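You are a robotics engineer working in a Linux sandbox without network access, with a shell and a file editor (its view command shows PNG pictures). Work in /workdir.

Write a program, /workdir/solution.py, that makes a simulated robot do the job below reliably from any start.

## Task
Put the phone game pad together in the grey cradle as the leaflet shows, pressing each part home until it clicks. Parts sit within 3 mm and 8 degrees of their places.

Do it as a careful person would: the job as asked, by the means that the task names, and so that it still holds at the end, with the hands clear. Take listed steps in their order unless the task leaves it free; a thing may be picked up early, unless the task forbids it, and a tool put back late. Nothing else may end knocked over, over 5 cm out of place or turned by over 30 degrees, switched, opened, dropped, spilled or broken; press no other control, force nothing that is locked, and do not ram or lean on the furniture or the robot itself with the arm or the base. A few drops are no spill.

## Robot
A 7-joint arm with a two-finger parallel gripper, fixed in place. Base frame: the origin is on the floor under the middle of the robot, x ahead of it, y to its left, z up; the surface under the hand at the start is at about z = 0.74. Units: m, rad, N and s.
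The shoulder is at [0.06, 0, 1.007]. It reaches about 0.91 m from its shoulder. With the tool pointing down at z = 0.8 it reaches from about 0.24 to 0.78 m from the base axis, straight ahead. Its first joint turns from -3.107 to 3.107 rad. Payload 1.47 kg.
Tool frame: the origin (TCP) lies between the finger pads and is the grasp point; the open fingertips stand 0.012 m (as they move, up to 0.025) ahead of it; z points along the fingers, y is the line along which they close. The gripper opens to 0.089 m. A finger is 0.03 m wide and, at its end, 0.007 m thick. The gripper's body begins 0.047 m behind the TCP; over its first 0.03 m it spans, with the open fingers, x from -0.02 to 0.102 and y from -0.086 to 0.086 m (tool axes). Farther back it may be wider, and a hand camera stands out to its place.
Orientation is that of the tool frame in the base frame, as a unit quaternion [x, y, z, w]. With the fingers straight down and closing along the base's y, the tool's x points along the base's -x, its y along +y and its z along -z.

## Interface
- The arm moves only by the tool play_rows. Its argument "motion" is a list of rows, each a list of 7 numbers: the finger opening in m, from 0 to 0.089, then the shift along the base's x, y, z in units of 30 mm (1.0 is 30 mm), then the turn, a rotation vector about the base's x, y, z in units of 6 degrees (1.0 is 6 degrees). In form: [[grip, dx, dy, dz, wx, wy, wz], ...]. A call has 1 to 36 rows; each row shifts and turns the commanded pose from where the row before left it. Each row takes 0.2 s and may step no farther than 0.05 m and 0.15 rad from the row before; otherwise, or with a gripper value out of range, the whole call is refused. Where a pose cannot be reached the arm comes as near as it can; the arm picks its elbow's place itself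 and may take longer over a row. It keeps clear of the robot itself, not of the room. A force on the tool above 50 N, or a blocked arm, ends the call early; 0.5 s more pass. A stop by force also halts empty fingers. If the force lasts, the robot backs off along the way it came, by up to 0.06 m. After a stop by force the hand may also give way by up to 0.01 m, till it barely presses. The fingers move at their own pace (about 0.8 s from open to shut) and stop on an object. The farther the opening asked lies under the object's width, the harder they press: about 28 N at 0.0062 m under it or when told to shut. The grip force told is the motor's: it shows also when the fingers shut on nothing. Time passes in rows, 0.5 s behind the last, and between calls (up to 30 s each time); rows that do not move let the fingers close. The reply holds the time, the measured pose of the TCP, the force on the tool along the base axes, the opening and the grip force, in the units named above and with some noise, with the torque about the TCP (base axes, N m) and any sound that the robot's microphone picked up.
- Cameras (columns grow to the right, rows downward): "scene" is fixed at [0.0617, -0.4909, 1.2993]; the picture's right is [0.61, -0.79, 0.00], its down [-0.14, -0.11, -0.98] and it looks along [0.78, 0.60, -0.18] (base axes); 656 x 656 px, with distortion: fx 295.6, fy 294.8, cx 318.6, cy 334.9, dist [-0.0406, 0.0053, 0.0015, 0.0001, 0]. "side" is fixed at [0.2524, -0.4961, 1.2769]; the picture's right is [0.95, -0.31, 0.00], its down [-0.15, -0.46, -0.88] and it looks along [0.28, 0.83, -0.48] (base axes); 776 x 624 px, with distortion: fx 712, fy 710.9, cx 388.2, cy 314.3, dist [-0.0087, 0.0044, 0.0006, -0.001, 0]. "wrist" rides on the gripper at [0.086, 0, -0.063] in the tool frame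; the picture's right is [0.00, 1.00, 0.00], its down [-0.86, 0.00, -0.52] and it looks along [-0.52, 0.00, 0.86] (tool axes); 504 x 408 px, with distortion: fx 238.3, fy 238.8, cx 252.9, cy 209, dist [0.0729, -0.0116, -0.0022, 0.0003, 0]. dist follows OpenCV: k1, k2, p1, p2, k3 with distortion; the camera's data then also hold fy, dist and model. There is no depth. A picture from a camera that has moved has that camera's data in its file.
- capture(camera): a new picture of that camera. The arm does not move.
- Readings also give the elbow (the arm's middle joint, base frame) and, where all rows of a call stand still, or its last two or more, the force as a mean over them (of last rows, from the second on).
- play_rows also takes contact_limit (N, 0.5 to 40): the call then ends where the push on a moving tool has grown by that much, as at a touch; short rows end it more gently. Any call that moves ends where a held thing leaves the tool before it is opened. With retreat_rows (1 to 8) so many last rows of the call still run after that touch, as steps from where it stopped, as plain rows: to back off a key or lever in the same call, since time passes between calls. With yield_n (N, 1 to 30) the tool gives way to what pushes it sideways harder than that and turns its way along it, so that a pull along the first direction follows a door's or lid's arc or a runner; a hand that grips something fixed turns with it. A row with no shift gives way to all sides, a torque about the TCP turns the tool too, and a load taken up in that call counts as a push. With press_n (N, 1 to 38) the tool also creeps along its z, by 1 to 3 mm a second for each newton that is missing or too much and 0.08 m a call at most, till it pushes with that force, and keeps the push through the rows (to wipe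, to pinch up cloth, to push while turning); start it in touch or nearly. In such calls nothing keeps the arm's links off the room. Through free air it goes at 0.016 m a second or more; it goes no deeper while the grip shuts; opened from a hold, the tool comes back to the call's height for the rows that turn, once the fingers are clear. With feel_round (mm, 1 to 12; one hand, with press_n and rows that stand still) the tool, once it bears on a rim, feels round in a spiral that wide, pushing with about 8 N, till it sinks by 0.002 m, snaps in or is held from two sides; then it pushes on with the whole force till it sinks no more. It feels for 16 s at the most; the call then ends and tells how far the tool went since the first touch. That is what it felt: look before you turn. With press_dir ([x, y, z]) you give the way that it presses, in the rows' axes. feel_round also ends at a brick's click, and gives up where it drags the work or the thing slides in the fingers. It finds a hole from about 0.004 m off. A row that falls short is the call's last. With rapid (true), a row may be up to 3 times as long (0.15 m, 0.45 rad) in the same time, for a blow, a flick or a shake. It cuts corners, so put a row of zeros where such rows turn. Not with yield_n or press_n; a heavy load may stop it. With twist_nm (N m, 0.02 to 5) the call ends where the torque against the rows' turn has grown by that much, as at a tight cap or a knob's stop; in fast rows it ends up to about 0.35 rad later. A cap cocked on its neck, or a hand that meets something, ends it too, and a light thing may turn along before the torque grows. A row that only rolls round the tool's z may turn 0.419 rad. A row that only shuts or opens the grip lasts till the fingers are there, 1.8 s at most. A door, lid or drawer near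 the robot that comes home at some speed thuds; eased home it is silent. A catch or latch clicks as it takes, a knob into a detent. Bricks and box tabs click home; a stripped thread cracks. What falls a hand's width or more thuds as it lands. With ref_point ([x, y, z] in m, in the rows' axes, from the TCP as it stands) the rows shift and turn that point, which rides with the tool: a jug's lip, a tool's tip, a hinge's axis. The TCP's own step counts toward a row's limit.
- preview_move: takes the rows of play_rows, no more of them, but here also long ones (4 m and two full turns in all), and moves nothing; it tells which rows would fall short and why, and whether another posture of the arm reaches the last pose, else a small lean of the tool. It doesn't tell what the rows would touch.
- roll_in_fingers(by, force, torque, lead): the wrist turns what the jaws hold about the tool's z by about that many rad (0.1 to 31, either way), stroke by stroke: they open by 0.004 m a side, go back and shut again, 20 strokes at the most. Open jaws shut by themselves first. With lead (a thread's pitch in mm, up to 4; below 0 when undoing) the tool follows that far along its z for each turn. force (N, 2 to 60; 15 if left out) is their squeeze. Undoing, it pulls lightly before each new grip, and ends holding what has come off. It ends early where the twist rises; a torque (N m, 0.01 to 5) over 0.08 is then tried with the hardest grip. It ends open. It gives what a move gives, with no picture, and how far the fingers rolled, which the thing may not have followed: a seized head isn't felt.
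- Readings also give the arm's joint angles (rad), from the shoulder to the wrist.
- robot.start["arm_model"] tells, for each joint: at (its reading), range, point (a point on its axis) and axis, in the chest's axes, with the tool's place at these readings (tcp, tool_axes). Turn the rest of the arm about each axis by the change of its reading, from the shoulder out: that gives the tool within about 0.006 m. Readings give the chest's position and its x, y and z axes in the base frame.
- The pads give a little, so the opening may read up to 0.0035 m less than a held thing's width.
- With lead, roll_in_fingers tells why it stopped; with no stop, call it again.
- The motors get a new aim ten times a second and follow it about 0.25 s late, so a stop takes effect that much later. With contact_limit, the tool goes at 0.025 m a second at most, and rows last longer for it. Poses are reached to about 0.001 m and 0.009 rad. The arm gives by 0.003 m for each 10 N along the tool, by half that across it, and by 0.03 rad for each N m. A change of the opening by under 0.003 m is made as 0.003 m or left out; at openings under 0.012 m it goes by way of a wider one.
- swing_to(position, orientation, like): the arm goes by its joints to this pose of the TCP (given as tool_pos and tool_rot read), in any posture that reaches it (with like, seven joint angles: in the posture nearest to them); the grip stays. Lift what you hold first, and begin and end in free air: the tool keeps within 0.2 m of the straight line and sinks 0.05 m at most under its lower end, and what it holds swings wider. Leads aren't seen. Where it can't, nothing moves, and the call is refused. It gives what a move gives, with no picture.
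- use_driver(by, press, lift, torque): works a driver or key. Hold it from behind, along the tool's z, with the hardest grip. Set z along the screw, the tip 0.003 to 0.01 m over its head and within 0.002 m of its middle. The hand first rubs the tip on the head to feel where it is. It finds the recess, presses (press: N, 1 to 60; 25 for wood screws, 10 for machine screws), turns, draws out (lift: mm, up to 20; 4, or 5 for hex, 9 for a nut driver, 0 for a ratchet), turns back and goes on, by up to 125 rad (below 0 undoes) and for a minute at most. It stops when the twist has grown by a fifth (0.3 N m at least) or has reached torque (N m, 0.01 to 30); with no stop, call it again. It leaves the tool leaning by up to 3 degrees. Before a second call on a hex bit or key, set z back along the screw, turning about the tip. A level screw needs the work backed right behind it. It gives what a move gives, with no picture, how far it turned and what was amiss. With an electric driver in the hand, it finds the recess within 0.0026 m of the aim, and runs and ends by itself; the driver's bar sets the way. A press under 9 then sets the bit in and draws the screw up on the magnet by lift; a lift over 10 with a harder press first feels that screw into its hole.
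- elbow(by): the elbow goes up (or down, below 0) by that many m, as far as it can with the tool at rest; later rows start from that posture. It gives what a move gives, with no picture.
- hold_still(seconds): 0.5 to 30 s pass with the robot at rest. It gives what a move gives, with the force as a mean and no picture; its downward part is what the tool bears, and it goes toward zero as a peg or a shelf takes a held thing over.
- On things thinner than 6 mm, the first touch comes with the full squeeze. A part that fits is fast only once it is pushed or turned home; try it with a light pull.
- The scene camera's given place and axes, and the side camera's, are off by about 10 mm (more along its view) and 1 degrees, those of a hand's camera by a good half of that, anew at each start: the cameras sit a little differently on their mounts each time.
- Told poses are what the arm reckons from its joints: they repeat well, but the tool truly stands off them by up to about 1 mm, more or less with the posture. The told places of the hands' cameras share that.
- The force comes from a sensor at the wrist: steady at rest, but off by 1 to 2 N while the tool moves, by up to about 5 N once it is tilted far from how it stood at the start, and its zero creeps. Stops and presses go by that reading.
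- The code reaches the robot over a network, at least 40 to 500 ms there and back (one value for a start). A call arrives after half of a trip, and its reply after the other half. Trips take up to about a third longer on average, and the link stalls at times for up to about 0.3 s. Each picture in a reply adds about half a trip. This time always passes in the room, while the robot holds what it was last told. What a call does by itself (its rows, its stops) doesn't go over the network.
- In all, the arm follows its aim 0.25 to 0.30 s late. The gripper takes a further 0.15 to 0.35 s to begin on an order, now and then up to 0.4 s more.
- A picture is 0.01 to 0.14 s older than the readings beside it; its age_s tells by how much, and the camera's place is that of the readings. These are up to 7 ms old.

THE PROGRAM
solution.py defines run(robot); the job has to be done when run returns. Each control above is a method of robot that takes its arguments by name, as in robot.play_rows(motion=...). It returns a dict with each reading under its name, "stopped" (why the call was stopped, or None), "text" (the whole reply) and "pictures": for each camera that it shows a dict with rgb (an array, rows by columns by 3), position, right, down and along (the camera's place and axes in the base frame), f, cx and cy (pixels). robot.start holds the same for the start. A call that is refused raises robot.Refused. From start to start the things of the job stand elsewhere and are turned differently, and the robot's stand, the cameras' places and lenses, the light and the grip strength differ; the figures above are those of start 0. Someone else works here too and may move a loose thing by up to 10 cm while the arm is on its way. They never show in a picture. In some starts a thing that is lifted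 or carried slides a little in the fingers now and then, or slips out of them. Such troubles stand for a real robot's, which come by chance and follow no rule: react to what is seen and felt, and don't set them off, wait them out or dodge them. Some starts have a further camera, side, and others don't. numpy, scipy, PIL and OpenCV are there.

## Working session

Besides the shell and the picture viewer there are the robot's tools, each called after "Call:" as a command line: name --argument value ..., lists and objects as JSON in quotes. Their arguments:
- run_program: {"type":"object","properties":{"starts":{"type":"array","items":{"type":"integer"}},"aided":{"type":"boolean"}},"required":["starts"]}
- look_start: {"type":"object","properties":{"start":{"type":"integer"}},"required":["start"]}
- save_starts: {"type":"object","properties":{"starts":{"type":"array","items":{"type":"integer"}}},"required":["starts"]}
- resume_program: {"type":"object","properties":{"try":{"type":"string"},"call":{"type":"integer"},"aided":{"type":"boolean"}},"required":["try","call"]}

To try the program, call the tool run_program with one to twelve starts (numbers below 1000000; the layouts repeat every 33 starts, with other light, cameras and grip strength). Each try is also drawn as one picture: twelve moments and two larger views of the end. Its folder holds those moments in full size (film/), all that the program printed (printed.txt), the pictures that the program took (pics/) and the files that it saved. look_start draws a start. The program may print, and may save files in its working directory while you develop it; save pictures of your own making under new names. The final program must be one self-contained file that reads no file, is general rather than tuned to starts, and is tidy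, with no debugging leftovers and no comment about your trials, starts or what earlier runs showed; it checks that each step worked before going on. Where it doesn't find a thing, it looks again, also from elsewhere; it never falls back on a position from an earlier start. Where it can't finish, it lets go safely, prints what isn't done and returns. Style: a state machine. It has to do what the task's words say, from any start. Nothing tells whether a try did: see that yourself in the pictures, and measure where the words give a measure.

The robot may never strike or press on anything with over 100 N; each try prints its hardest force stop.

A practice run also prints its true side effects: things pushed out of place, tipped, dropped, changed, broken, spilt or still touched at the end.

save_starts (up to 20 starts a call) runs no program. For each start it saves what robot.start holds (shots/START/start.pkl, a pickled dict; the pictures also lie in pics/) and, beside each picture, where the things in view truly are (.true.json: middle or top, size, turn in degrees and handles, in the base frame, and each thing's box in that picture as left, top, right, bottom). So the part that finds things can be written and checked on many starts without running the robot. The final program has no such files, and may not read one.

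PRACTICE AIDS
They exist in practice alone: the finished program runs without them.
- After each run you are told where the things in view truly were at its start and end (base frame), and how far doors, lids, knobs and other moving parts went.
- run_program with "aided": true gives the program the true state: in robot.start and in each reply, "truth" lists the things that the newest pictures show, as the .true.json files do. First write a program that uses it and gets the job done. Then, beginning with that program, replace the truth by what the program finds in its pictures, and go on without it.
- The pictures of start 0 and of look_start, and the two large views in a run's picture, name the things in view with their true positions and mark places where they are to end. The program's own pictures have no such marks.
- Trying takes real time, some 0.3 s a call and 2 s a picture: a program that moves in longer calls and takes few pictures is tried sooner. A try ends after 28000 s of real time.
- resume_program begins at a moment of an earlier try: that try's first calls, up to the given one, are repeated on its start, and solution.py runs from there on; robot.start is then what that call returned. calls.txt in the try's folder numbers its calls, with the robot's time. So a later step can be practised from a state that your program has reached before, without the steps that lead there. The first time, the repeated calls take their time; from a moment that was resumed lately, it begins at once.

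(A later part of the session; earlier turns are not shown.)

```bash
cd /workdir && wc -l src/*.py && cat src/h_job.py
```

```text
   228 src/a_geometry.py
   189 src/b_parts.py
   235 src/c_vision.py
   325 src/d_search.py
   180 src/e_arm.py
   188 src/f_bench.py
   265 src/g_plan.py
   504 src/h_job.py
  2114 total


# ---------------------------------------------------------------- the job

# Views of the cradle for the calibration: yaw against the pad frame and slant in degrees, distance
CALIBRATION_VIEWS = [(180, 10, 0.16), (180, 62, 0.17), (240, 35, 0.17), (120, 62, 0.17),
                     (60, 62, 0.17), (0, 10, 0.16), (0, 62, 0.17), (-60, 35, 0.17)]
BENCH_AREA = grid(np.arange(-0.45, 0.42, SEARCH_PITCH), np.arange(-0.345, 0.27, SEARCH_PITCH))
SEARCH_ORDER = [SHELL, COVER, BOARD, CELL, CLIP, KEY, STICK, CAP, MOTOR, RED_BUTTON, *BUTTONS.values()]
PARENTS = {MOTOR: SHELL, CELL: SHELL, BOARD: SHELL, COVER: SHELL, STICK: BOARD, SHELL: CRADLE}
LARGE = (SHELL, BOARD, COVER)
PLATE = 11.8 * MM  # the top of the cradle's plate
HOVER = 22 * MM
MOST_SETBACKS = 8  # in one step; the whole job may have three times as many
MOST_DETOURS = 8   # so often a part may be moved elsewhere than to its seat before that counts as a setback


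class State(Enum):
    CALIBRATE = auto()
    SURVEY = auto()
    LOCATE = auto()
    DRAW_NEAR = auto()
    PICK = auto()
    CARRY = auto()
    SET_DOWN = auto()
    STAND_UP = auto()
    SEAT = auto()
    INSPECT = auto()
    PRESS = auto()
    ADVANCE = auto()
    RECOVER = auto()
    FINISH = auto()
    DONE = auto()


class Job:
    """The state machine. Each state is a method that does its work and gives the next state."""

    def __init__(self, robot):
        self.robot = robot
        self.arm = Arm(robot)
        self.pilot = Pilot(self.arm)
        self.pad = self.grey = None
        self.fixtures, self.seated, self.loose = [], [], []
        self.surveys = self.all_setbacks = 0
        self.begin_step()

    def begin_step(self):
        self.part = None    # the part for this step, where it was last seen
        self.plan = None
        self.hold = None    # the tool's pose in the frame of the part, while it is held
        self.askew = 0      # how far the part may have failed to swing round as the jaws shut
        self.origin = None  # the tool's pose where the part was taken
        self.socket = None  # the pose in which the held part is to end, as last seen
        self.failed = []    # tool poses of grasps that came to nothing
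        self.bumps = []     # what the fingers have met
        self.doubts = []    # places where the part was sought in vain
        self.pressed = False  # whether the part has been pressed in vain as it now lies
        self.setbacks = self.misses = self.detours = 0
        self.arm.sounds.clear()

    def run(self, state=State.CALIBRATE):
        while state is not State.DONE:
            try:
                state = getattr(self, state.name.lower())()
            except (Setback, self.robot.Refused) as setback:
                print(f"{state.name.lower()} ({self.kind.name}): {setback}")
                self.setbacks += 1
                self.all_setbacks += 1
                state = State.RECOVER if self.patience > -4 else State.DONE
        left = [step.kind.name for step in STEPS[len(self.seated):]]
        print("Not done: " + ", ".join(left) if left else "The game pad is put together.")

    # ---- what is known

    @property
    def step(self):
        return STEPS[min(len(self.seated), len(STEPS) - 1)]

    @property
    def kind(self):
        return self.step.kind

    @property
    def others(self):
        return self.fixtures + self.seated + self.loose

    @property
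    def assembly(self):
        """The pad frame as the shell has it, which has a little play in the cradle."""
        return self.seated[0].pose @ inverse(STEPS[0].seat) if self.seated else self.pad

    @property
    def seat_pose(self):
        return self.assembly @ self.step.seat

    @property
    def berths(self):
        """Where the part may be put: in its seat, and the lying clip also in its holder."""
        stands = self.kind is CLIP and tilt_of(self.part.pose) > 45 * DEG
        return [Thing(CRADLE, self.seat_pose)] + [thing for thing in self.fixtures if stands and thing.kind is HOLDER]

    @property
    def patience(self):
        """How many more setbacks are borne."""
        return min(MOST_SETBACKS - self.setbacks, 3 * MOST_SETBACKS - self.all_setbacks)

    @property
    def latched(self):
        return self.arm.sounds[-1:] == ["snap"]

    @property
    def proud(self):
        """How high the held part stands over its socket."""
        return self.arm.tool[2, 3] - (self.socket @ self.hold)[2, 3]

    def in_seat(self):
        offset = inverse(self.seat_pose) @ self.part.pose
        askew = wrap(yaw_of(offset), 2 * np.pi / self.kind.turns) if self.kind.turns else 0
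        return np.linalg.norm(offset[:2, 3]) < 2 * MM and offset[2, 3] < (2 if self.kind is SHELL else 5) * MM \
            and tilt_of(offset) < 8 * DEG and abs(askew) < 5 * DEG

    def holding(self):
        return self.hold is not None and self.arm.opening > self.plan.grasp.width - 4.5 * MM

    def airspace(self):
        lying = [self.part] if self.part and self.hold is None else []
        return Relief(self.pad, self.others + lying, CLUTTER)

    def terrain(self, points):
        """Where a part above each of the points would lie."""
        return Relief(self.pad, self.fixtures[:1] + self.seated).drop(points)

    def planner(self):
        return Planner(self.arm.kinematics, self.pad, self.others + self.bumps)

    def travel(self, target):
        load = np.zeros((0, 3)) if self.hold is None else apply(inverse(self.hold), self.kind.solid.skin)
        self.pilot.travel(target, self.airspace(), load)

    # ---- looking

    def see(self, point, reach, slant, **wishes):
        self.arm.grip = WIDEST
        self.travel(self.pilot.viewpoint(point, reach, slant * DEG, self.airspace(), **wishes))
        return self.arm.look()

    def place_cradle(self, pad, doubt=0.0):
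        """Takes this for the pad frame; the leaflet stands somewhere behind it."""
        self.pad = pad
        self.fixtures = [Thing(CRADLE, pad)] + [Thing(LEAFLET, pad @ shift(x, -doubt) @ LEAFLET_STAND)
                                                for x in (-0.09, 0.09)]

    def interpret(self, views):
        """The part's pose in close views and its merit; off the bench it may lie at any slant."""
        kind, covers, centre = self.kind, solids(self.others), middle(self.part)
        evidences = [Evidence(view, self.grey, self.others) for view in views]
        place, fits = self.terrain(centre), []
        if place[2] > self.pad[2, 3] + CARD or centre[2] > self.pad[2, 3] + CLUTTER:
            found = examine(kind, self.part.pose, views, covers)
            fits.append(Fit(found.pose, merit(kind.solid, found, evidences) + 0.35))
            if found.support > 0.8:
                return fits[0]
        return max(fits + [refine(kind, place, evidences, covers)], key=lambda entry: entry.support)

    def measure(self):
        """Updates the part's pose from two close views, twice if the first two were not aimed at it."""
        kind, radius = self.kind, self.kind.solid.radius
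        for _ in range(2):
            centre, top = middle(self.part), self.part.pose[:3, 2]
            views = []
            for slant in (20, 45):
                views.append(self.see(centre, 0.13 + radius / 2, slant, radius=radius,
                                      unlike=[unit(centre - view.eye) for view in views]))
            T, rating = self.interpret(views)
            if rating < 0.65 + 0.1 * np.clip(self.setbacks - 2, 0, 4):
                self.part = None
                self.doubts.append(centre)
                raise Setback("it is not where it was expected")
            self.part = Thing(kind, T @ kind.flip if kind in TWO_ENDED and T[:3, 2] @ top < -0.2 else T)
            if np.linalg.norm((middle(self.part) - centre)[:2]) < 7 * MM:
                return

    def sight_seat(self, view, covers):
        """The seat as this view has it, which cancels the arm's own error."""
        sigma = [MM, MM, LOCKED, LOCKED, LOCKED, 0.005]
        drift = fit(CRADLE.solid, self.pad, [view], sigma, covers=covers + solids(self.seated)).pose @ inverse(self.pad)
        for parent in self.seated:
            if parent.kind is PARENTS.get(self.kind, COVER):
                rest = solids(thing for thing in self.seated if thing is not parent)
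                found = fit(parent.kind.solid, drift @ parent.pose, [view], np.multiply(sigma, 0.4),
                            reaches=(2, 1.5), covers=covers + rest + solids(self.fixtures[:1]))
                drift = found.pose @ inverse(parent.pose)
        return drift @ self.seat_pose

    # ---- touching

    def touch(self, point):
        """Brings the shut fingertips down on a point till they bear on it."""
        target = self.planner().push(point)
        self.arm.grip = 0
        self.travel(shift(z=HOVER) @ target)
        if not self.arm.move(shift(z=-0.008) @ target, stride=0.002, contact_limit=2):
            self.rise()
            raise Setback("the fingertips met nothing")
        self.arm.press(4)

    def push_home(self, forces):
        """Presses harder and harder till the part clicks."""
        for force in forces:
            if not self.latched:
                self.arm.press(force, yield_n=1.5)

    def insert(self, socket, depth, feel=False):
        """Lowers the part into a socket, feeling for it if asked; tells whether it came within that depth."""
        arm, target = self.arm, socket @ self.hold

        def entered():
            offset = arm.tool[:3, 3] - target[:3, 3]
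            return self.latched or (-3 * MM < offset[2] < depth and np.linalg.norm(offset[:2]) < 3.5 * MM)

        arm.sounds.clear()
        arm.go(shift(z=HOVER - 2 * MM) @ target)
        arm.move(shift(z=-0.004) @ target, stride=0.002, contact_limit=2)
        for _ in range(6):
            height = arm.tool[2, 3]
            self.push_home([5])
            if entered() or arm.tool[2, 3] > height - MM:
                break
        if feel and not entered():
            arm.press(10, feel_round=2.5)
        return entered()

    def thread(self, depth):
        """Feels for the clip's slot across its width, which is where the camera judges least well."""
        rim = 0.0
        for across in np.array([0, 1, -1, 2, -2, 3, -3]) * 1.3 * MM:
            if self.insert(self.socket @ shift(y=across), np.clip(rim - 2 * MM, depth, depth + 2.5 * MM)):
                return True
            rim = self.proud
        return False

    def conclude(self, went_in, spare):
        """Lets go of a part that went in, and draws back one that did not."""
        self.arm.ease()
        if not self.holding():
            raise Setback("it slipped out of the fingers")
        if not went_in:
            self.misses += 1
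            self.rise(HOVER)
            raise Setback("it did not go in")
        self.let_go(spare)

    def rise(self, height=0.035):
        target = shift(z=height) @ self.arm.aim
        if self.arm.move(target):
            self.arm.go(target)

    def let_go(self, spare):
        if self.hold is not None:
            self.part, self.hold = Thing(self.kind, self.arm.tool @ inverse(self.hold)), None
        self.arm.set_grip(max(self.arm.opening, self.plan.grasp.width) + spare)
        self.rise(0.07 if self.kind is CLIP else 0.035)

    def take_back(self):
        self.plan = Plan(self.plan.grasp, self.origin @ inverse(self.hold), None)
        return State.CARRY

    def end_detour(self):
        self.detours += 1
        if self.detours > MOST_DETOURS or self.patience < 0:
            raise Setback("it has not got to its seat")
        return State.LOCATE

    # ---- the states

    def calibrate(self):
        """Finds the cradle from afar, then works out the hand camera's mount from views of it."""
        cameras = sorted(self.robot.start["pictures"])
        camera = cameras[self.setbacks % len(cameras)]
        self.place_cradle(spot_cradle(View(self.robot.capture(camera=camera)["pictures"][camera])).pose, 0.04)
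        self.arm.mount = np.eye(4)
        views = [self.see(self.pad[:3, 3], 0.26, 15, facing=yaw_of(self.pad) + np.pi)]
        seen = [fit_cradle(views[0], self.pad, 0.07, 6 * DEG)]
        if seen[0].support < 0.3:
            raise Setback("the cradle was not found")
        self.place_cradle(shift(*seen[0].pose[:2, 3], BENCH_HEIGHT) @ turn(z=yaw_of(seen[0].pose)))
        self.touch(self.pad[:3, 3] + PLATE * UP)
        height = self.arm.tool[2, 3] - fingertip(0) - PLATE
        self.arm.ease()
        self.rise()
        for yaw, slant, reach in CALIBRATION_VIEWS:
            views.append(self.see(self.pad[:3, 3] + 0.012 * UP, reach, slant, facing=yaw_of(self.pad) + yaw * DEG))
            seen.append(fit_cradle(views[-1], self.pad, 0.03, 3 * DEG))
        self.arm.mount, pad, support = calibrate(views, seen, height)
        if support < 0.6:
            raise Setback("the views of the cradle disagree")
        self.place_cradle(pad)
        for view in views:
            view.pose = view.pose @ self.arm.mount
        self.grey = cradle_grey(views, pad)
        return State.SURVEY

    def survey(self):
        """Looks over the whole bench, each time from other places, and finds all loose parts."""
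        self.part, self.loose = None, []
        stagger = 0.03 * (0, 1, -1)[self.surveys % 3]
        self.surveys += 1
        xs = np.linspace(0.33, -0.33, 4) + stagger
        views = [self.see(apply(self.pad, (x, y - stagger / 2, 0)), 0.25, 15, aside=30 * DEG)
                 for y, row in ((0.17, xs), (0, xs[::-1]), (-0.18, xs)) for x in row]
        evidences = [Evidence(view, self.grey, self.fixtures[:1] + self.seated) for view in views]
        terrain, last = self.terrain(apply(self.pad, BENCH_AREA)), find_leaflet(evidences, self.pad)
        self.fixtures = [thing for thing in self.fixtures if thing.kind is not LEAFLET] + [last]
        for kind in sorted([step.kind for step in STEPS[len(self.seated):]], key=SEARCH_ORDER.index):
            for evidence in evidences:
                evidence.explain(last.kind.solid, last.pose)
            doubts = self.doubts if kind is self.kind else ()
            last = Thing(kind, find(kind, evidences, terrain, doubts).pose)
            self.loose.append(last)
            if kind is CELL:
                self.fixtures[1:-1] = find_holder(last, evidences)
        return State.LOCATE

    def locate(self):
        """Measures the part for this step from close by and plans how to take it."""
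        if self.part is None:
            self.part = self.loose.pop([thing.kind for thing in self.loose].index(self.kind))
        self.measure()
        if self.in_seat() and not self.pressed:
            return State.ADVANCE if self.kind is SHELL else State.PRESS
        planner = self.planner()
        self.plan = planner.direct(self.part, self.berths, self.failed)
        if self.plan is None and self.kind is not BOARD:
            self.plan = planner.staged(self.part, self.berths, self.failed)
        if self.plan:
            return State.PICK
        if self.kind in LARGE and self.bumps:
            self.bumps = []
            raise Setback("there is no way to take it")
        return State.DRAW_NEAR

    def draw_near(self):
        """Moves a part that cannot be taken where it lies to a better place with the shut fingertips."""
        arm, planner, self.bumps = self.arm, self.planner(), []
        target, pull = planner.tug(self.part) if self.kind in LARGE else planner.shove(self.part)
        arm.grip = 0
        self.travel(shift(z=min(self.kind.solid.high[2], 0.018) + 0.015) @ target)
        arm.move(target, stride=0.002, contact_limit=2)
        arm.move(shift(z=pull[2]) @ arm.aim, shift(*pull) @ arm.aim, stride=0.004, contact_limit=15)
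        self.part = Thing(self.kind, shift(*0.9 * (arm.tool - target)[:2, 3]) @ self.part.pose)
        self.rise()
        return self.end_detour()

    def pick(self):
        """Goes above the part, makes sure that it is still there, and takes it."""
        arm, grasp, solid = self.arm, self.plan.grasp, self.kind.solid
        self.failed.append(grasp.tool)
        arm.grip = min(WIDEST, grasp.opening + 0.025)
        self.travel(shift(z=0.03) @ grasp.tool)
        view = arm.look()
        found = fit(solid, self.part.pose, [view], level_sigma(self.kind, self.part.pose, MM),
                    covers=solids(self.others))
        if found.support < 0.2 or distance(found.pose, self.part.pose) > 2.5 * MM:
            found = best_match(solid, [self.part.pose], [Evidence(view, self.grey, self.others)])
            if found.share < 0.3 and self.setbacks < 2:
                raise Setback("it has moved")
        target = found.pose @ inverse(self.part.pose) @ grasp.tool
        self.part = Thing(self.kind, found.pose)
        arm.set_grip(grasp.opening)
        arm.move(shift(z=0.012) @ target, contact_limit=8)
        if not arm.reading["stopped"]:
            arm.move(target, stride=0.004, contact_limit=4, rest=1)
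        if distance(arm.tool, target) > 2.5 * MM:
            self.bumps += under_fingers(arm.tool, arm.opening)
            self.rise()
            raise Setback("the fingers met something")
        arm.set_grip(0)
        if not grasp.width - 4.5 * MM < arm.opening < grasp.opening - SPARE + 2 * MM:
            self.let_go(SPARE)
            raise Setback("the fingers did not close on it")
        error = inverse(target) @ arm.tool
        self.hold, self.askew = hold_of(grasp) @ shift(error[0, 3], 0, error[2, 3]), grasp.askew
        self.origin, self.pressed = arm.tool, False
        return State.CARRY

    def carry(self):
        """Takes the part above its goal and looks how it now sits in the fingers."""
        arm = self.arm
        self.travel(shift(z=HOVER) @ self.plan.goal @ self.hold)
        view = arm.look()
        if not self.holding():
            raise Setback("it slipped out of the fingers")
        found = find_carried(self.kind, view.tool @ inverse(self.hold), view, self.askew)
        self.hold, self.askew = inverse(found.pose) @ view.tool, 0
        covers = [(self.kind.solid, found.pose)]
        if self.plan.berth is CRADLE:
            way_round = pose(rotation=(inverse(self.seat_pose) @ self.plan.goal)[:3, :3])
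            self.socket = self.sight_seat(view, covers) @ way_round
            return State.SEAT
        if self.plan.berth is HOLDER:
            self.socket, support = track_holder(self.plan.goal, view, covers)
            if support < 0.5:
                raise Setback("its holder is not where it was")
            self.fixtures[1:-1] = [Thing(HOLDER, self.socket)]
            return State.STAND_UP
        return State.SET_DOWN

    def set_down(self):
        """Lowers the part until it touches the bench and lets it go, drawing one that stands on edge over."""
        arm, goal = self.arm, self.plan.goal
        arm.move(shift(z=-0.008) @ goal @ self.hold, stride=0.003, contact_limit=2)
        if all(abs(abs(goal[2, 2]) - abs(rest[2, 2])) > 0.03 for rest in self.kind.rests):
            back = -unit(arm.tool[:3, 2] * (1, 1, 0))
            arm.move(shift(*(1.5 * back - 0.5 * UP) * MM) @ arm.aim, stride=MM)
            arm.grip = self.plan.grasp.width + 3 * MM
            arm.move(shift(*3 * MM * back) @ arm.aim, stride=0.6 * MM)
        self.let_go(SPARE)
        return self.end_detour()

    def stand_up(self):
        """Stands the clip in its holder, where it can be taken from above."""
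        self.conclude(self.thread(3.5 * MM), SPARE)
        return self.end_detour()

    def seat(self):
        """Lowers the part into its seat and presses it until it clicks."""
        kind = self.kind
        depth = kind.drop + (2.8 + 0.8 * min(self.misses, 2)) * MM
        went_in = self.thread(depth) if kind is CLIP else self.insert(self.socket, depth, feel=True)
        if went_in and kind is not SHELL and not kind.drop:
            self.push_home([10, 16, 24])
        if kind in TWO_ENDED and went_in and not self.latched and self.proud < MM:
            print(f"The {kind.name} went home without a click, so it is upside down.")
            self.arm.ease()
            self.rise(HOVER)
            self.hold = kind.flip @ self.hold
            return self.take_back()
        self.conclude(went_in, kind.release)
        return State.ADVANCE if self.latched else State.INSPECT

    def inspect(self):
        """Looks at a part that was let go without a click."""
        self.measure()
        if not self.in_seat():
            raise Setback("it does not lie in its seat")
        return State.ADVANCE if self.kind is SHELL else State.PRESS

    def press(self):
        """Presses a part that lies in its seat home with the shut fingertips."""
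        top = apply(self.seat_pose, self.kind.solid.centre * (1, 1, 2))
        self.touch(top)
        self.push_home([10, 16, 24, 32])
        self.arm.ease()
        proud = self.arm.tool[2, 3] - fingertip(0) - top[2]
        self.rise()
        if self.latched:
            return State.ADVANCE
        self.pressed = True
        if proud < -2.5 * MM:
            self.part = None
            raise Setback("the seat is empty")
        if self.kind in TWO_ENDED:
            self.part = Thing(self.kind, self.part.pose @ self.kind.flip)
            raise Setback("it did not click, so it is upside down")
        if proud > 0.7 * MM:
            raise Setback("it did not click")
        return State.ADVANCE

    def advance(self):
        """Books the part as seated and turns to the next step."""
        home = self.seat_pose
        if self.kind is SHELL:
            home = shift(*self.part.pose[:2, 3], home[2, 3]) @ turn(z=yaw_of(self.part.pose))
        self.seated.append(Thing(self.kind, home))
        self.begin_step()
        return State.LOCATE if len(self.seated) < len(STEPS) else State.FINISH

    def recover(self):
        """Chooses where to take up the work again; a part that keeps missing its seat is put back."""
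        if self.hold is not None and not self.holding():
            offset = inverse(self.seat_pose) @ self.arm.tool @ inverse(self.hold)
            self.part = Thing(self.kind, self.seat_pose) if np.linalg.norm(offset[:2, 3]) < 0.01 else None
            self.hold = None
        if self.hold is not None and self.patience > -2:
            return self.take_back() if self.setbacks % 2 == 0 or self.patience < 0 else State.CARRY
        if self.patience < 0:
            return State.FINISH
        if self.grey is None:
            return State.CALIBRATE
        return State.LOCATE if self.part else State.SURVEY

    def finish(self):
        """Puts down whatever is still held and takes the hand clear."""
        arm = self.arm
        if self.holding():
            arm.move(shift(z=-0.15) @ arm.aim, stride=0.005, contact_limit=2)
            self.let_go(SPARE)
        arm.move(shift(z=0.08) @ arm.aim)
        return State.DONE


def run(robot):
    Job(robot).run()
```

```bash
cd /workdir && cat src/g_plan.py
```

```text
# ---------------------------------------------------------------- choosing grasps

LEANS = np.array([0, 12, -12, 25, -25, 33, -33, -45, -57, -62]) * DEG
ASKEW = np.array([0, 12, -12, 22, -22, 31, -31]) * DEG  # the part swings round, some or all the way, as the jaws close
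RELEASE_LEANS = -65 * DEG, 33 * DEG  # beyond them the back of the hand or its camera meets the bench
PAD_WIDTH, PAD_LENGTH = 0.03, 0.036
SHOVE = 25 * MM
SPARE = 8 * MM  # the fingers come down this much wider than they must

# tool: the pose of the hand that takes the part; part: its pose once the jaws have squared it
GRASP = np.dtype([("tool", float, (4, 4)), ("part", float, (4, 4)), ("lean", float), ("askew", float),
                  ("width", float), ("opening", float), ("cost", float)])
# goal: the pose in which the part is let go; berth: the fixture that it then is in, None for the bench
Plan = namedtuple("Plan", "grasp goal berth")


def hold_of(grasp):
    """The tool's pose in the frame of the part."""
    return np.linalg.inv(grasp.part) @ grasp.tool


def pinches(patch, lean):
    """Places for the middle of the fingertips on a side of a part, seen along the closing line.

    Gives places, centres of contact and costs: a deep grip in the middle of part and pad is cheap.
    """
    along, back = np.array([np.cos(lean), np.sin(lean)]), np.array([-np.sin(lean), np.cos(lean)])
    low, high = patch.min(0), patch.max(0)
    steps = np.maximum((2.5 * MM, 0.7 * MM), (high - low) / 25)
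    count = int(((high[0] - low[0]) / 2 + PAD_WIDTH) / steps[0])
    corners = grid((low[0] + high[0]) / 2 + steps[0] * np.arange(-count, count + 1),
                   np.arange(high[1] - 3.5 * MM, low[1] - 6 * MM, -steps[1]))[..., :2].reshape(-1, 2)
    tips = corners + along * np.copysign(PAD_WIDTH / 2, lean)
    offsets = patch - tips[:, None]
    depths = np.min([offsets @ back, PAD_WIDTH / 2 - np.abs(offsets @ along), PAD_LENGTH - offsets @ back], 0)
    firm = depths.max(1) > 3 * MM
    tips, depths = tips[firm], depths[firm]
    contacts = (depths > 0) @ patch / (depths > 0).sum(1, keepdims=True)
    shallow = np.clip(1 - depths.max(1) / (9 * MM), 0, 1)
    return tips, contacts, (4 * shallow ** 2 + 12 * np.abs(contacts[:, 0]) + 1.2 * abs(lean)
                            + 25 * np.abs((contacts - tips) @ along) + 10 * (contacts - tips) @ back)


def flanks(thing):
    """The ways to close on a part's first block, or on its two ends, along a level line.

    Gives the part's squared pose, a level frame with y along that line, points on the block's
    side in that frame's x and z, and the width.
    """
    kind, solid = thing.kind, thing.kind.solid
    first = solid.blocks[0].vertices
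    if kind.turns:
        ways = [(thing.pose, turn(z=yaw * DEG), first) for yaw in range(0, 360, 90)]
    else:
        ways = [(thing.pose @ turn(z=yaw * DEG), np.eye(4), first) for yaw in range(0, 360, 15)]
    if np.ptp(first[:, 2]) > solid.high[2] - 2 * MM:
        ways += [(thing.pose, way, solid.hull) for way in (ON_FRONT, ON_BACK)]
    for T, way, vertices in ways:
        block = apply(inverse(way), vertices)
        closing, width = (T @ way)[:3, 1], np.ptp(block[:, 1])
        if abs(closing[2]) > (0.5 if kind.turns or tilt_of(T) < 1 else 0.14) or width > 0.07:
            continue
        level = unit(closing * (1, 1, 0))
        part = about_middle(solid, T, turn(*np.cross(closing, level)))
        frame = shift(*middle(thing)) @ turn(z=np.arctan2(-level[0], level[1]))
        side = block[block[:, 1] > block[:, 1].max() - 0.2 * MM]
        xs, zs = (np.linspace(side[:, k].min(), side[:, k].max(), int(np.ptp(side[:, k]) / MM) + 1) for k in (0, 2))
        patch = apply(way, grid(xs, zs, block[:, 1].max()).reshape(-1, 3)[:, [0, 2, 1]])
        patch = patch[solid.contains(0.98 * patch + 0.02 * vertices.mean(0))]
        yield part, frame, apply(inverse(frame) @ part, patch)[:, ::2], width


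def grasps(thing, bench):
    """All grasps of a part that keep the fingertips off the bench or card under it."""
    solid = thing.kind.solid
    ground = min(CARD, apply(thing.pose, solid.hull)[:, 2].min() - bench)
    found = [np.zeros(0, GRASP)]
    for (part, frame, patch, width), lean in itertools.product(flanks(thing), LEANS):
        tips, contacts, costs = pinches(patch, lean)
        lowest = frame[2, 3] + tips[:, 1] - abs(np.sin(lean)) * PAD_WIDTH / 2 - bench
        tools = np.tile(hand_down(0, lean) @ shift(z=-fingertip(width)), (len(tips), 1, 1))
        tools[:, [0, 2], 3] += tips
        pivots = apply(frame, contacts[:, :1] * (1, 0, 0))
        for askew in ASKEW if lean < -20 * DEG and (thing.kind.turns or tilt_of(part) > 1) else ASKEW[:1]:
            swings = np.tile(turn(z=askew), (len(tips), 1, 1))
            swings[:, :3, 3] = pivots - apply(turn(z=askew), pivots)
            batch = np.zeros(len(tips), GRASP)
            batch["tool"], batch["part"], batch["lean"] = swings @ frame @ tools, swings @ part, lean
            batch["askew"], batch["width"] = askew, width
            batch["opening"] = min(WIDEST, width / np.cos(askew) + 1.4 * PAD_WIDTH * abs(np.tan(askew)) + SPARE)
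            batch["cost"] = costs + 3 * abs(askew) + (askew != 0) + 0.8 * (lowest < CARD)
            margin = np.ptp(patch[:, 0]) / 2 - width / 2 * abs(np.tan(askew)) - 0.012
            found.append(batch[(lowest > ground + 0.7 * MM) & ((askew == 0) | (np.abs(contacts[:, 0]) < max(margin, 2 * MM)))])
    return np.concatenate(found).view(np.recarray)


class Planner:
    """Finds a grasp of a part that also serves to put it in its seat, or else nearer to that."""

    def __init__(self, kinematics, pad, others):
        self.kinematics, self.pad, self.others = kinematics, pad, others
        self.relief = Relief(pad, others)

    def strains(self, relief, tools, openings, gap):
        """How awkward each pose and opening is, inf unless the hand has that gap and gets there."""
        strains = np.full(len(tools), np.inf)
        for opening in set(openings):
            alike = openings == opening
            strains[alike] = np.where(relief.hand_gap(tools[alike], opening) > gap, 0, np.inf)
        for rise in (0, 0.03):
            clear = strains < np.inf
            strains[clear] += self.kinematics.strains(shift(z=rise) @ tools[clear]) / 2
        return strains

    def picks(self, thing, failed, steepest=None):
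        """The grasps that the hand has room and reach for, in batches, cheapest first.

        With `steepest` they are to serve for seating: the hand leans by no more than that once
        the part is upright, and a part that has to be turned up is taken squarely.
        """
        relief, hull = Relief(self.pad, self.others + [thing]), thing.kind.solid.hull
        found = grasps(thing, self.pad[2, 3])
        if steepest:
            found = found[(-hold_of(found)[:, 2, 2] >= np.cos(steepest))
                          & ((found.askew == 0) | (tilt_of(thing.pose) < 45 * DEG))]
        for tool in failed:
            found.cost += np.abs(found.tool - tool).max((1, 2)) < 0.1
        found = found[np.argsort(found.cost)]
        room = min(0, self.relief.gap([thing.pose], hull)[0]) - 3 * MM
        for first in range(0, len(found), 2000):
            batch = found[first:first + 2000]
            batch = batch[self.relief.gap(batch.part, hull) > room]
            for width in set(batch.width):
                alike = batch.width == width
                batch.cost[alike] += np.where(self.relief.gap(batch.tool[alike], hand_outline(width)[0]) > 0, 0, np.inf)
            batch = batch[batch.cost < np.inf]
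            batch.cost += self.strains(relief, batch.tool, batch.opening, 0.5 * MM)
            if (batch.cost < np.inf).any():
                yield batch[np.argsort(batch.cost)][:np.sum(batch.cost < np.inf)]

    def direct(self, thing, berths, failed=()):
        """A plan that takes the part straight to the first of the berths that it can, if any."""
        kind = thing.kind
        for grasps_at_hand in self.picks(thing, failed, (63 if kind is BOARD else 34) * DEG):
            for berth in berths:
                ways = 2 if berth.kind is HOLDER else kind.turns or 4
                goals = np.array([berth.pose @ turn(z=2 * np.pi * way / ways) for way in range(ways)])
                batch, ends = np.repeat(grasps_at_hand, ways), np.tile(goals, (len(grasps_at_hand), 1, 1))
                tools = ends @ hold_of(batch)
                costs = batch.cost + 0.5 * np.arccos(-tools[:, 2, 2].clip(-1, 1)) \
                    + 0.1 * np.abs(tools[:, :3, 1] @ self.pad[:3, 0]) \
                    + self.strains(self.relief, tools, batch.width + 0.5 * MM, MM - kind.drop)
                if costs.min() < np.inf:
                    return Plan(batch[costs.argmin()], ends[costs.argmin()], berth.kind)
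        return None

    def turnovers(self, thing, failed):
        """Ways to put the part down as near to upright as can be, best first.

        Each is a grasp, the part's pose when let go over the origin and its pose once settled.
        """
        kind, options = thing.kind, {}
        for batch in self.picks(thing, failed):
            for grasp in batch[np.unique(np.c_[batch.lean, hold_of(batch)[:, :3].reshape(-1, 12)].round(3),
                                         axis=0, return_index=True)[1]]:
                to_part = inverse(hold_of(grasp))
                axes = (hand_down(0) @ to_part)[:3, :3]
                axis = axes[:, 2 if abs(axes[1, 2]) < 0.5 else 0]
                for wanted in wrap(np.arctan2(axis[0], axis[2]) + np.arange(4) * np.pi / 2):
                    lean = np.clip(wanted, *RELEASE_LEANS)
                    held, settled = hand_down(0, lean) @ to_part, hand_down(0, wanted) @ to_part
                    corner = -fingertip(grasp.width) * np.cos(lean) - PAD_WIDTH / 2 * abs(np.sin(lean))
                    cost = grasp.cost - 5 * settled[2, 2] + 4 * abs(wanted - lean) + 0.3 * abs(lean)
                    key = tuple(np.round([wanted, *grasp.tool[:3, :3].ravel()], 1))
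                    if abs(wanted - lean) < 29 * DEG and cost < options.get(key, (np.inf,))[0] \
                            and corner > apply(held, kind.solid.hull)[:, 2].min() + MM \
                            and any(abs(settled[2, 2] - rest[2, 2]) < 0.1 for rest in kind.rests):
                        options[key] = cost, grasp, *[kind.resting(T, (0, 0, 0), 0) for T in (held, settled)]
            if len(options) > 30:
                break
        return [option[1:] for option in sorted(options.values(), key=lambda option: option[0])]

    def free_spots(self, radius):
        """Level frames on the bare bench in front of the mat with that much room round them."""
        places = grid(np.arange(-0.36, 0.37, 0.03), (-0.15, -0.18, -0.21, -0.24)).reshape(-1, 3)
        spots = np.array([self.pad @ pose(place) for place in places])
        ring = np.array([(r * np.cos(a), r * np.sin(a), 0) for a in np.arange(24) * 15 * DEG
                         for r in np.linspace(0, radius, 8)])
        costs = np.abs(np.linalg.norm(spots[:, :2, 3], axis=1) - 0.56) + 0.1 * (places[:, 1] > -0.17)
        spots = spots[np.argsort(costs)]
        return spots[self.relief.gap(spots, ring, wide=True) > -MM]

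    def staged(self, thing, berths, failed=()):
        """A plan that puts the part on the bench, if possible so that it goes to a berth from there."""
        spots, fallback = self.free_spots(thing.kind.solid.radius + 0.02)[:24], None
        for grasp, held, settled in self.turnovers(thing, failed)[:4]:
            for yaw in np.array([0, 4, 2, 6, 1, 3, 5, 7]) * 45 * DEG:
                frames = spots @ turn(z=yaw)
                strains = self.strains(self.relief, frames @ held @ hold_of(grasp),
                                       np.full(len(frames), grasp.width + SPARE), 0.3 * MM)
                if strains.min() < np.inf:
                    frame = frames[np.argmin(strains + 0.02 * np.arange(len(frames)))]
                    plan = Plan(grasp, frame @ held, None)
                    if self.direct(Thing(thing.kind, frame @ settled), berths):
                        return plan
                    fallback = fallback or plan
            if fallback:
                break
        return fallback

    def tug(self, thing):
        """A pose that sets a corner of the shut fingertips in a hollow of a big part, and a pull.

        The pull draws the part toward the robot; the board only as far as it stays on its riser.
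        """
        solid, shoulder = thing.kind.solid, self.kinematics.shoulder
        hollows = apply(thing.pose, [(x * MM, y * MM, solid.high[2]) for x, y in STICK_PLACES])
        hollow = min(hollows, key=lambda point: np.linalg.norm(point - shoulder))
        inward = unit((shoulder - hollow) * (1, 1, 0))
        tools = np.array([shift(*hollow) @ hand_down(np.arctan2(inward[1], inward[0]) + aside, lean)
                          @ shift(x=PAD_WIDTH / 2, z=-fingertip(0))
                          for lean, aside in combinations((-35, -45), (0, -15, 15, -30, 30)) * DEG])
        strains = self.strains(self.relief, tools, np.zeros(len(tools)), 0)
        limit = np.array((25, 9, 0) if thing.kind is BOARD else (60, 60, 0)) * MM
        pull = thing.pose[:3, :3] @ np.clip(0.06 * inward @ thing.pose[:3, :3], -limit, limit) * (1, 1, 0)
        shares = np.linspace(0.1, 1, 10)
        free = self.relief.gap([shift(*share * pull) @ thing.pose for share in shares], solid.skin, wide=True) > -2 * MM
        if strains.min() == np.inf or not free[0]:
            raise Setback("it is out of reach")
        return (shift(z=-solid.high[2]) @ tools[strains.argmin()],
                pull * shares[np.logical_and.accumulate(free)][-1] - 0.5 * MM * UP)

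    def shove(self, thing):
        """A pose of the shut fingertips beside a small part, and a push that takes it to more room."""
        relief, solid = Relief(self.pad, self.others + [thing]), thing.kind.solid
        hull = apply(thing.pose, solid.hull)
        foot = np.r_[middle(thing)[:2], hull[:, 2].min()]
        level = min(hull[:, 2].max() - 3 * MM, max(foot[2], self.pad[2, 3] + CARD) + MM)

        def crowding(yaw):
            end = foot + apply(turn(z=yaw), (SHOVE, 0, 0))
            gaps = self.relief.gap([shift(*point) for point in end + square(solid.radius + 0.018, 13)], np.zeros((1, 3)))
            return np.mean(gaps < -3 * MM) + 2 * abs(np.linalg.norm(end[:2]) - 0.5)

        for yaw in sorted(np.arange(24) * 15 * DEG, key=crowding):
            frame = shift(*foot[:2], level) @ turn(z=yaw)
            rear = apply(inverse(frame), hull)[:, 0].min() - 2.5 * MM
            tools = np.array([frame @ shift(rear - half) @ hand_down(aside * DEG) @ shift(z=-fingertip(0))
                              for aside, half in ((90, 7 * MM), (270, 7 * MM), (0, 15 * MM), (180, 15 * MM))])
            way = np.array([shift(*share * SHOVE * frame[:3, 0]) for share in (0.25, 0.5, 0.75, 1)])
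            if self.relief.gap(way, hull).min() > -3 * MM:
                strains = self.strains(relief, tools, np.zeros(4), 0) \
                    + sum(self.strains(self.relief, step @ tools, np.zeros(4), 0) for step in way)
                if strains.min() < np.inf:
                    return tools[strains.argmin()], SHOVE * frame[:3, 0]
        raise Setback("there is no way to take it")

    def push(self, point):
        """The pose in which the shut fingertips bear on a point with most room."""
        yaws = yaw_of(self.pad) + np.arange(24) * 15 * DEG
        tools = np.array([shift(*point) @ hand_down(yaw) @ shift(z=-fingertip(0)) for yaw in yaws])
        merits = np.minimum(self.relief.hand_gap(tools, 0), 4 * MM) - MM * self.kinematics.strains(tools)
        return tools[np.argmax(merits + 0.1 * MM * np.cos(4 * (yaws - yaws[0])))]
```

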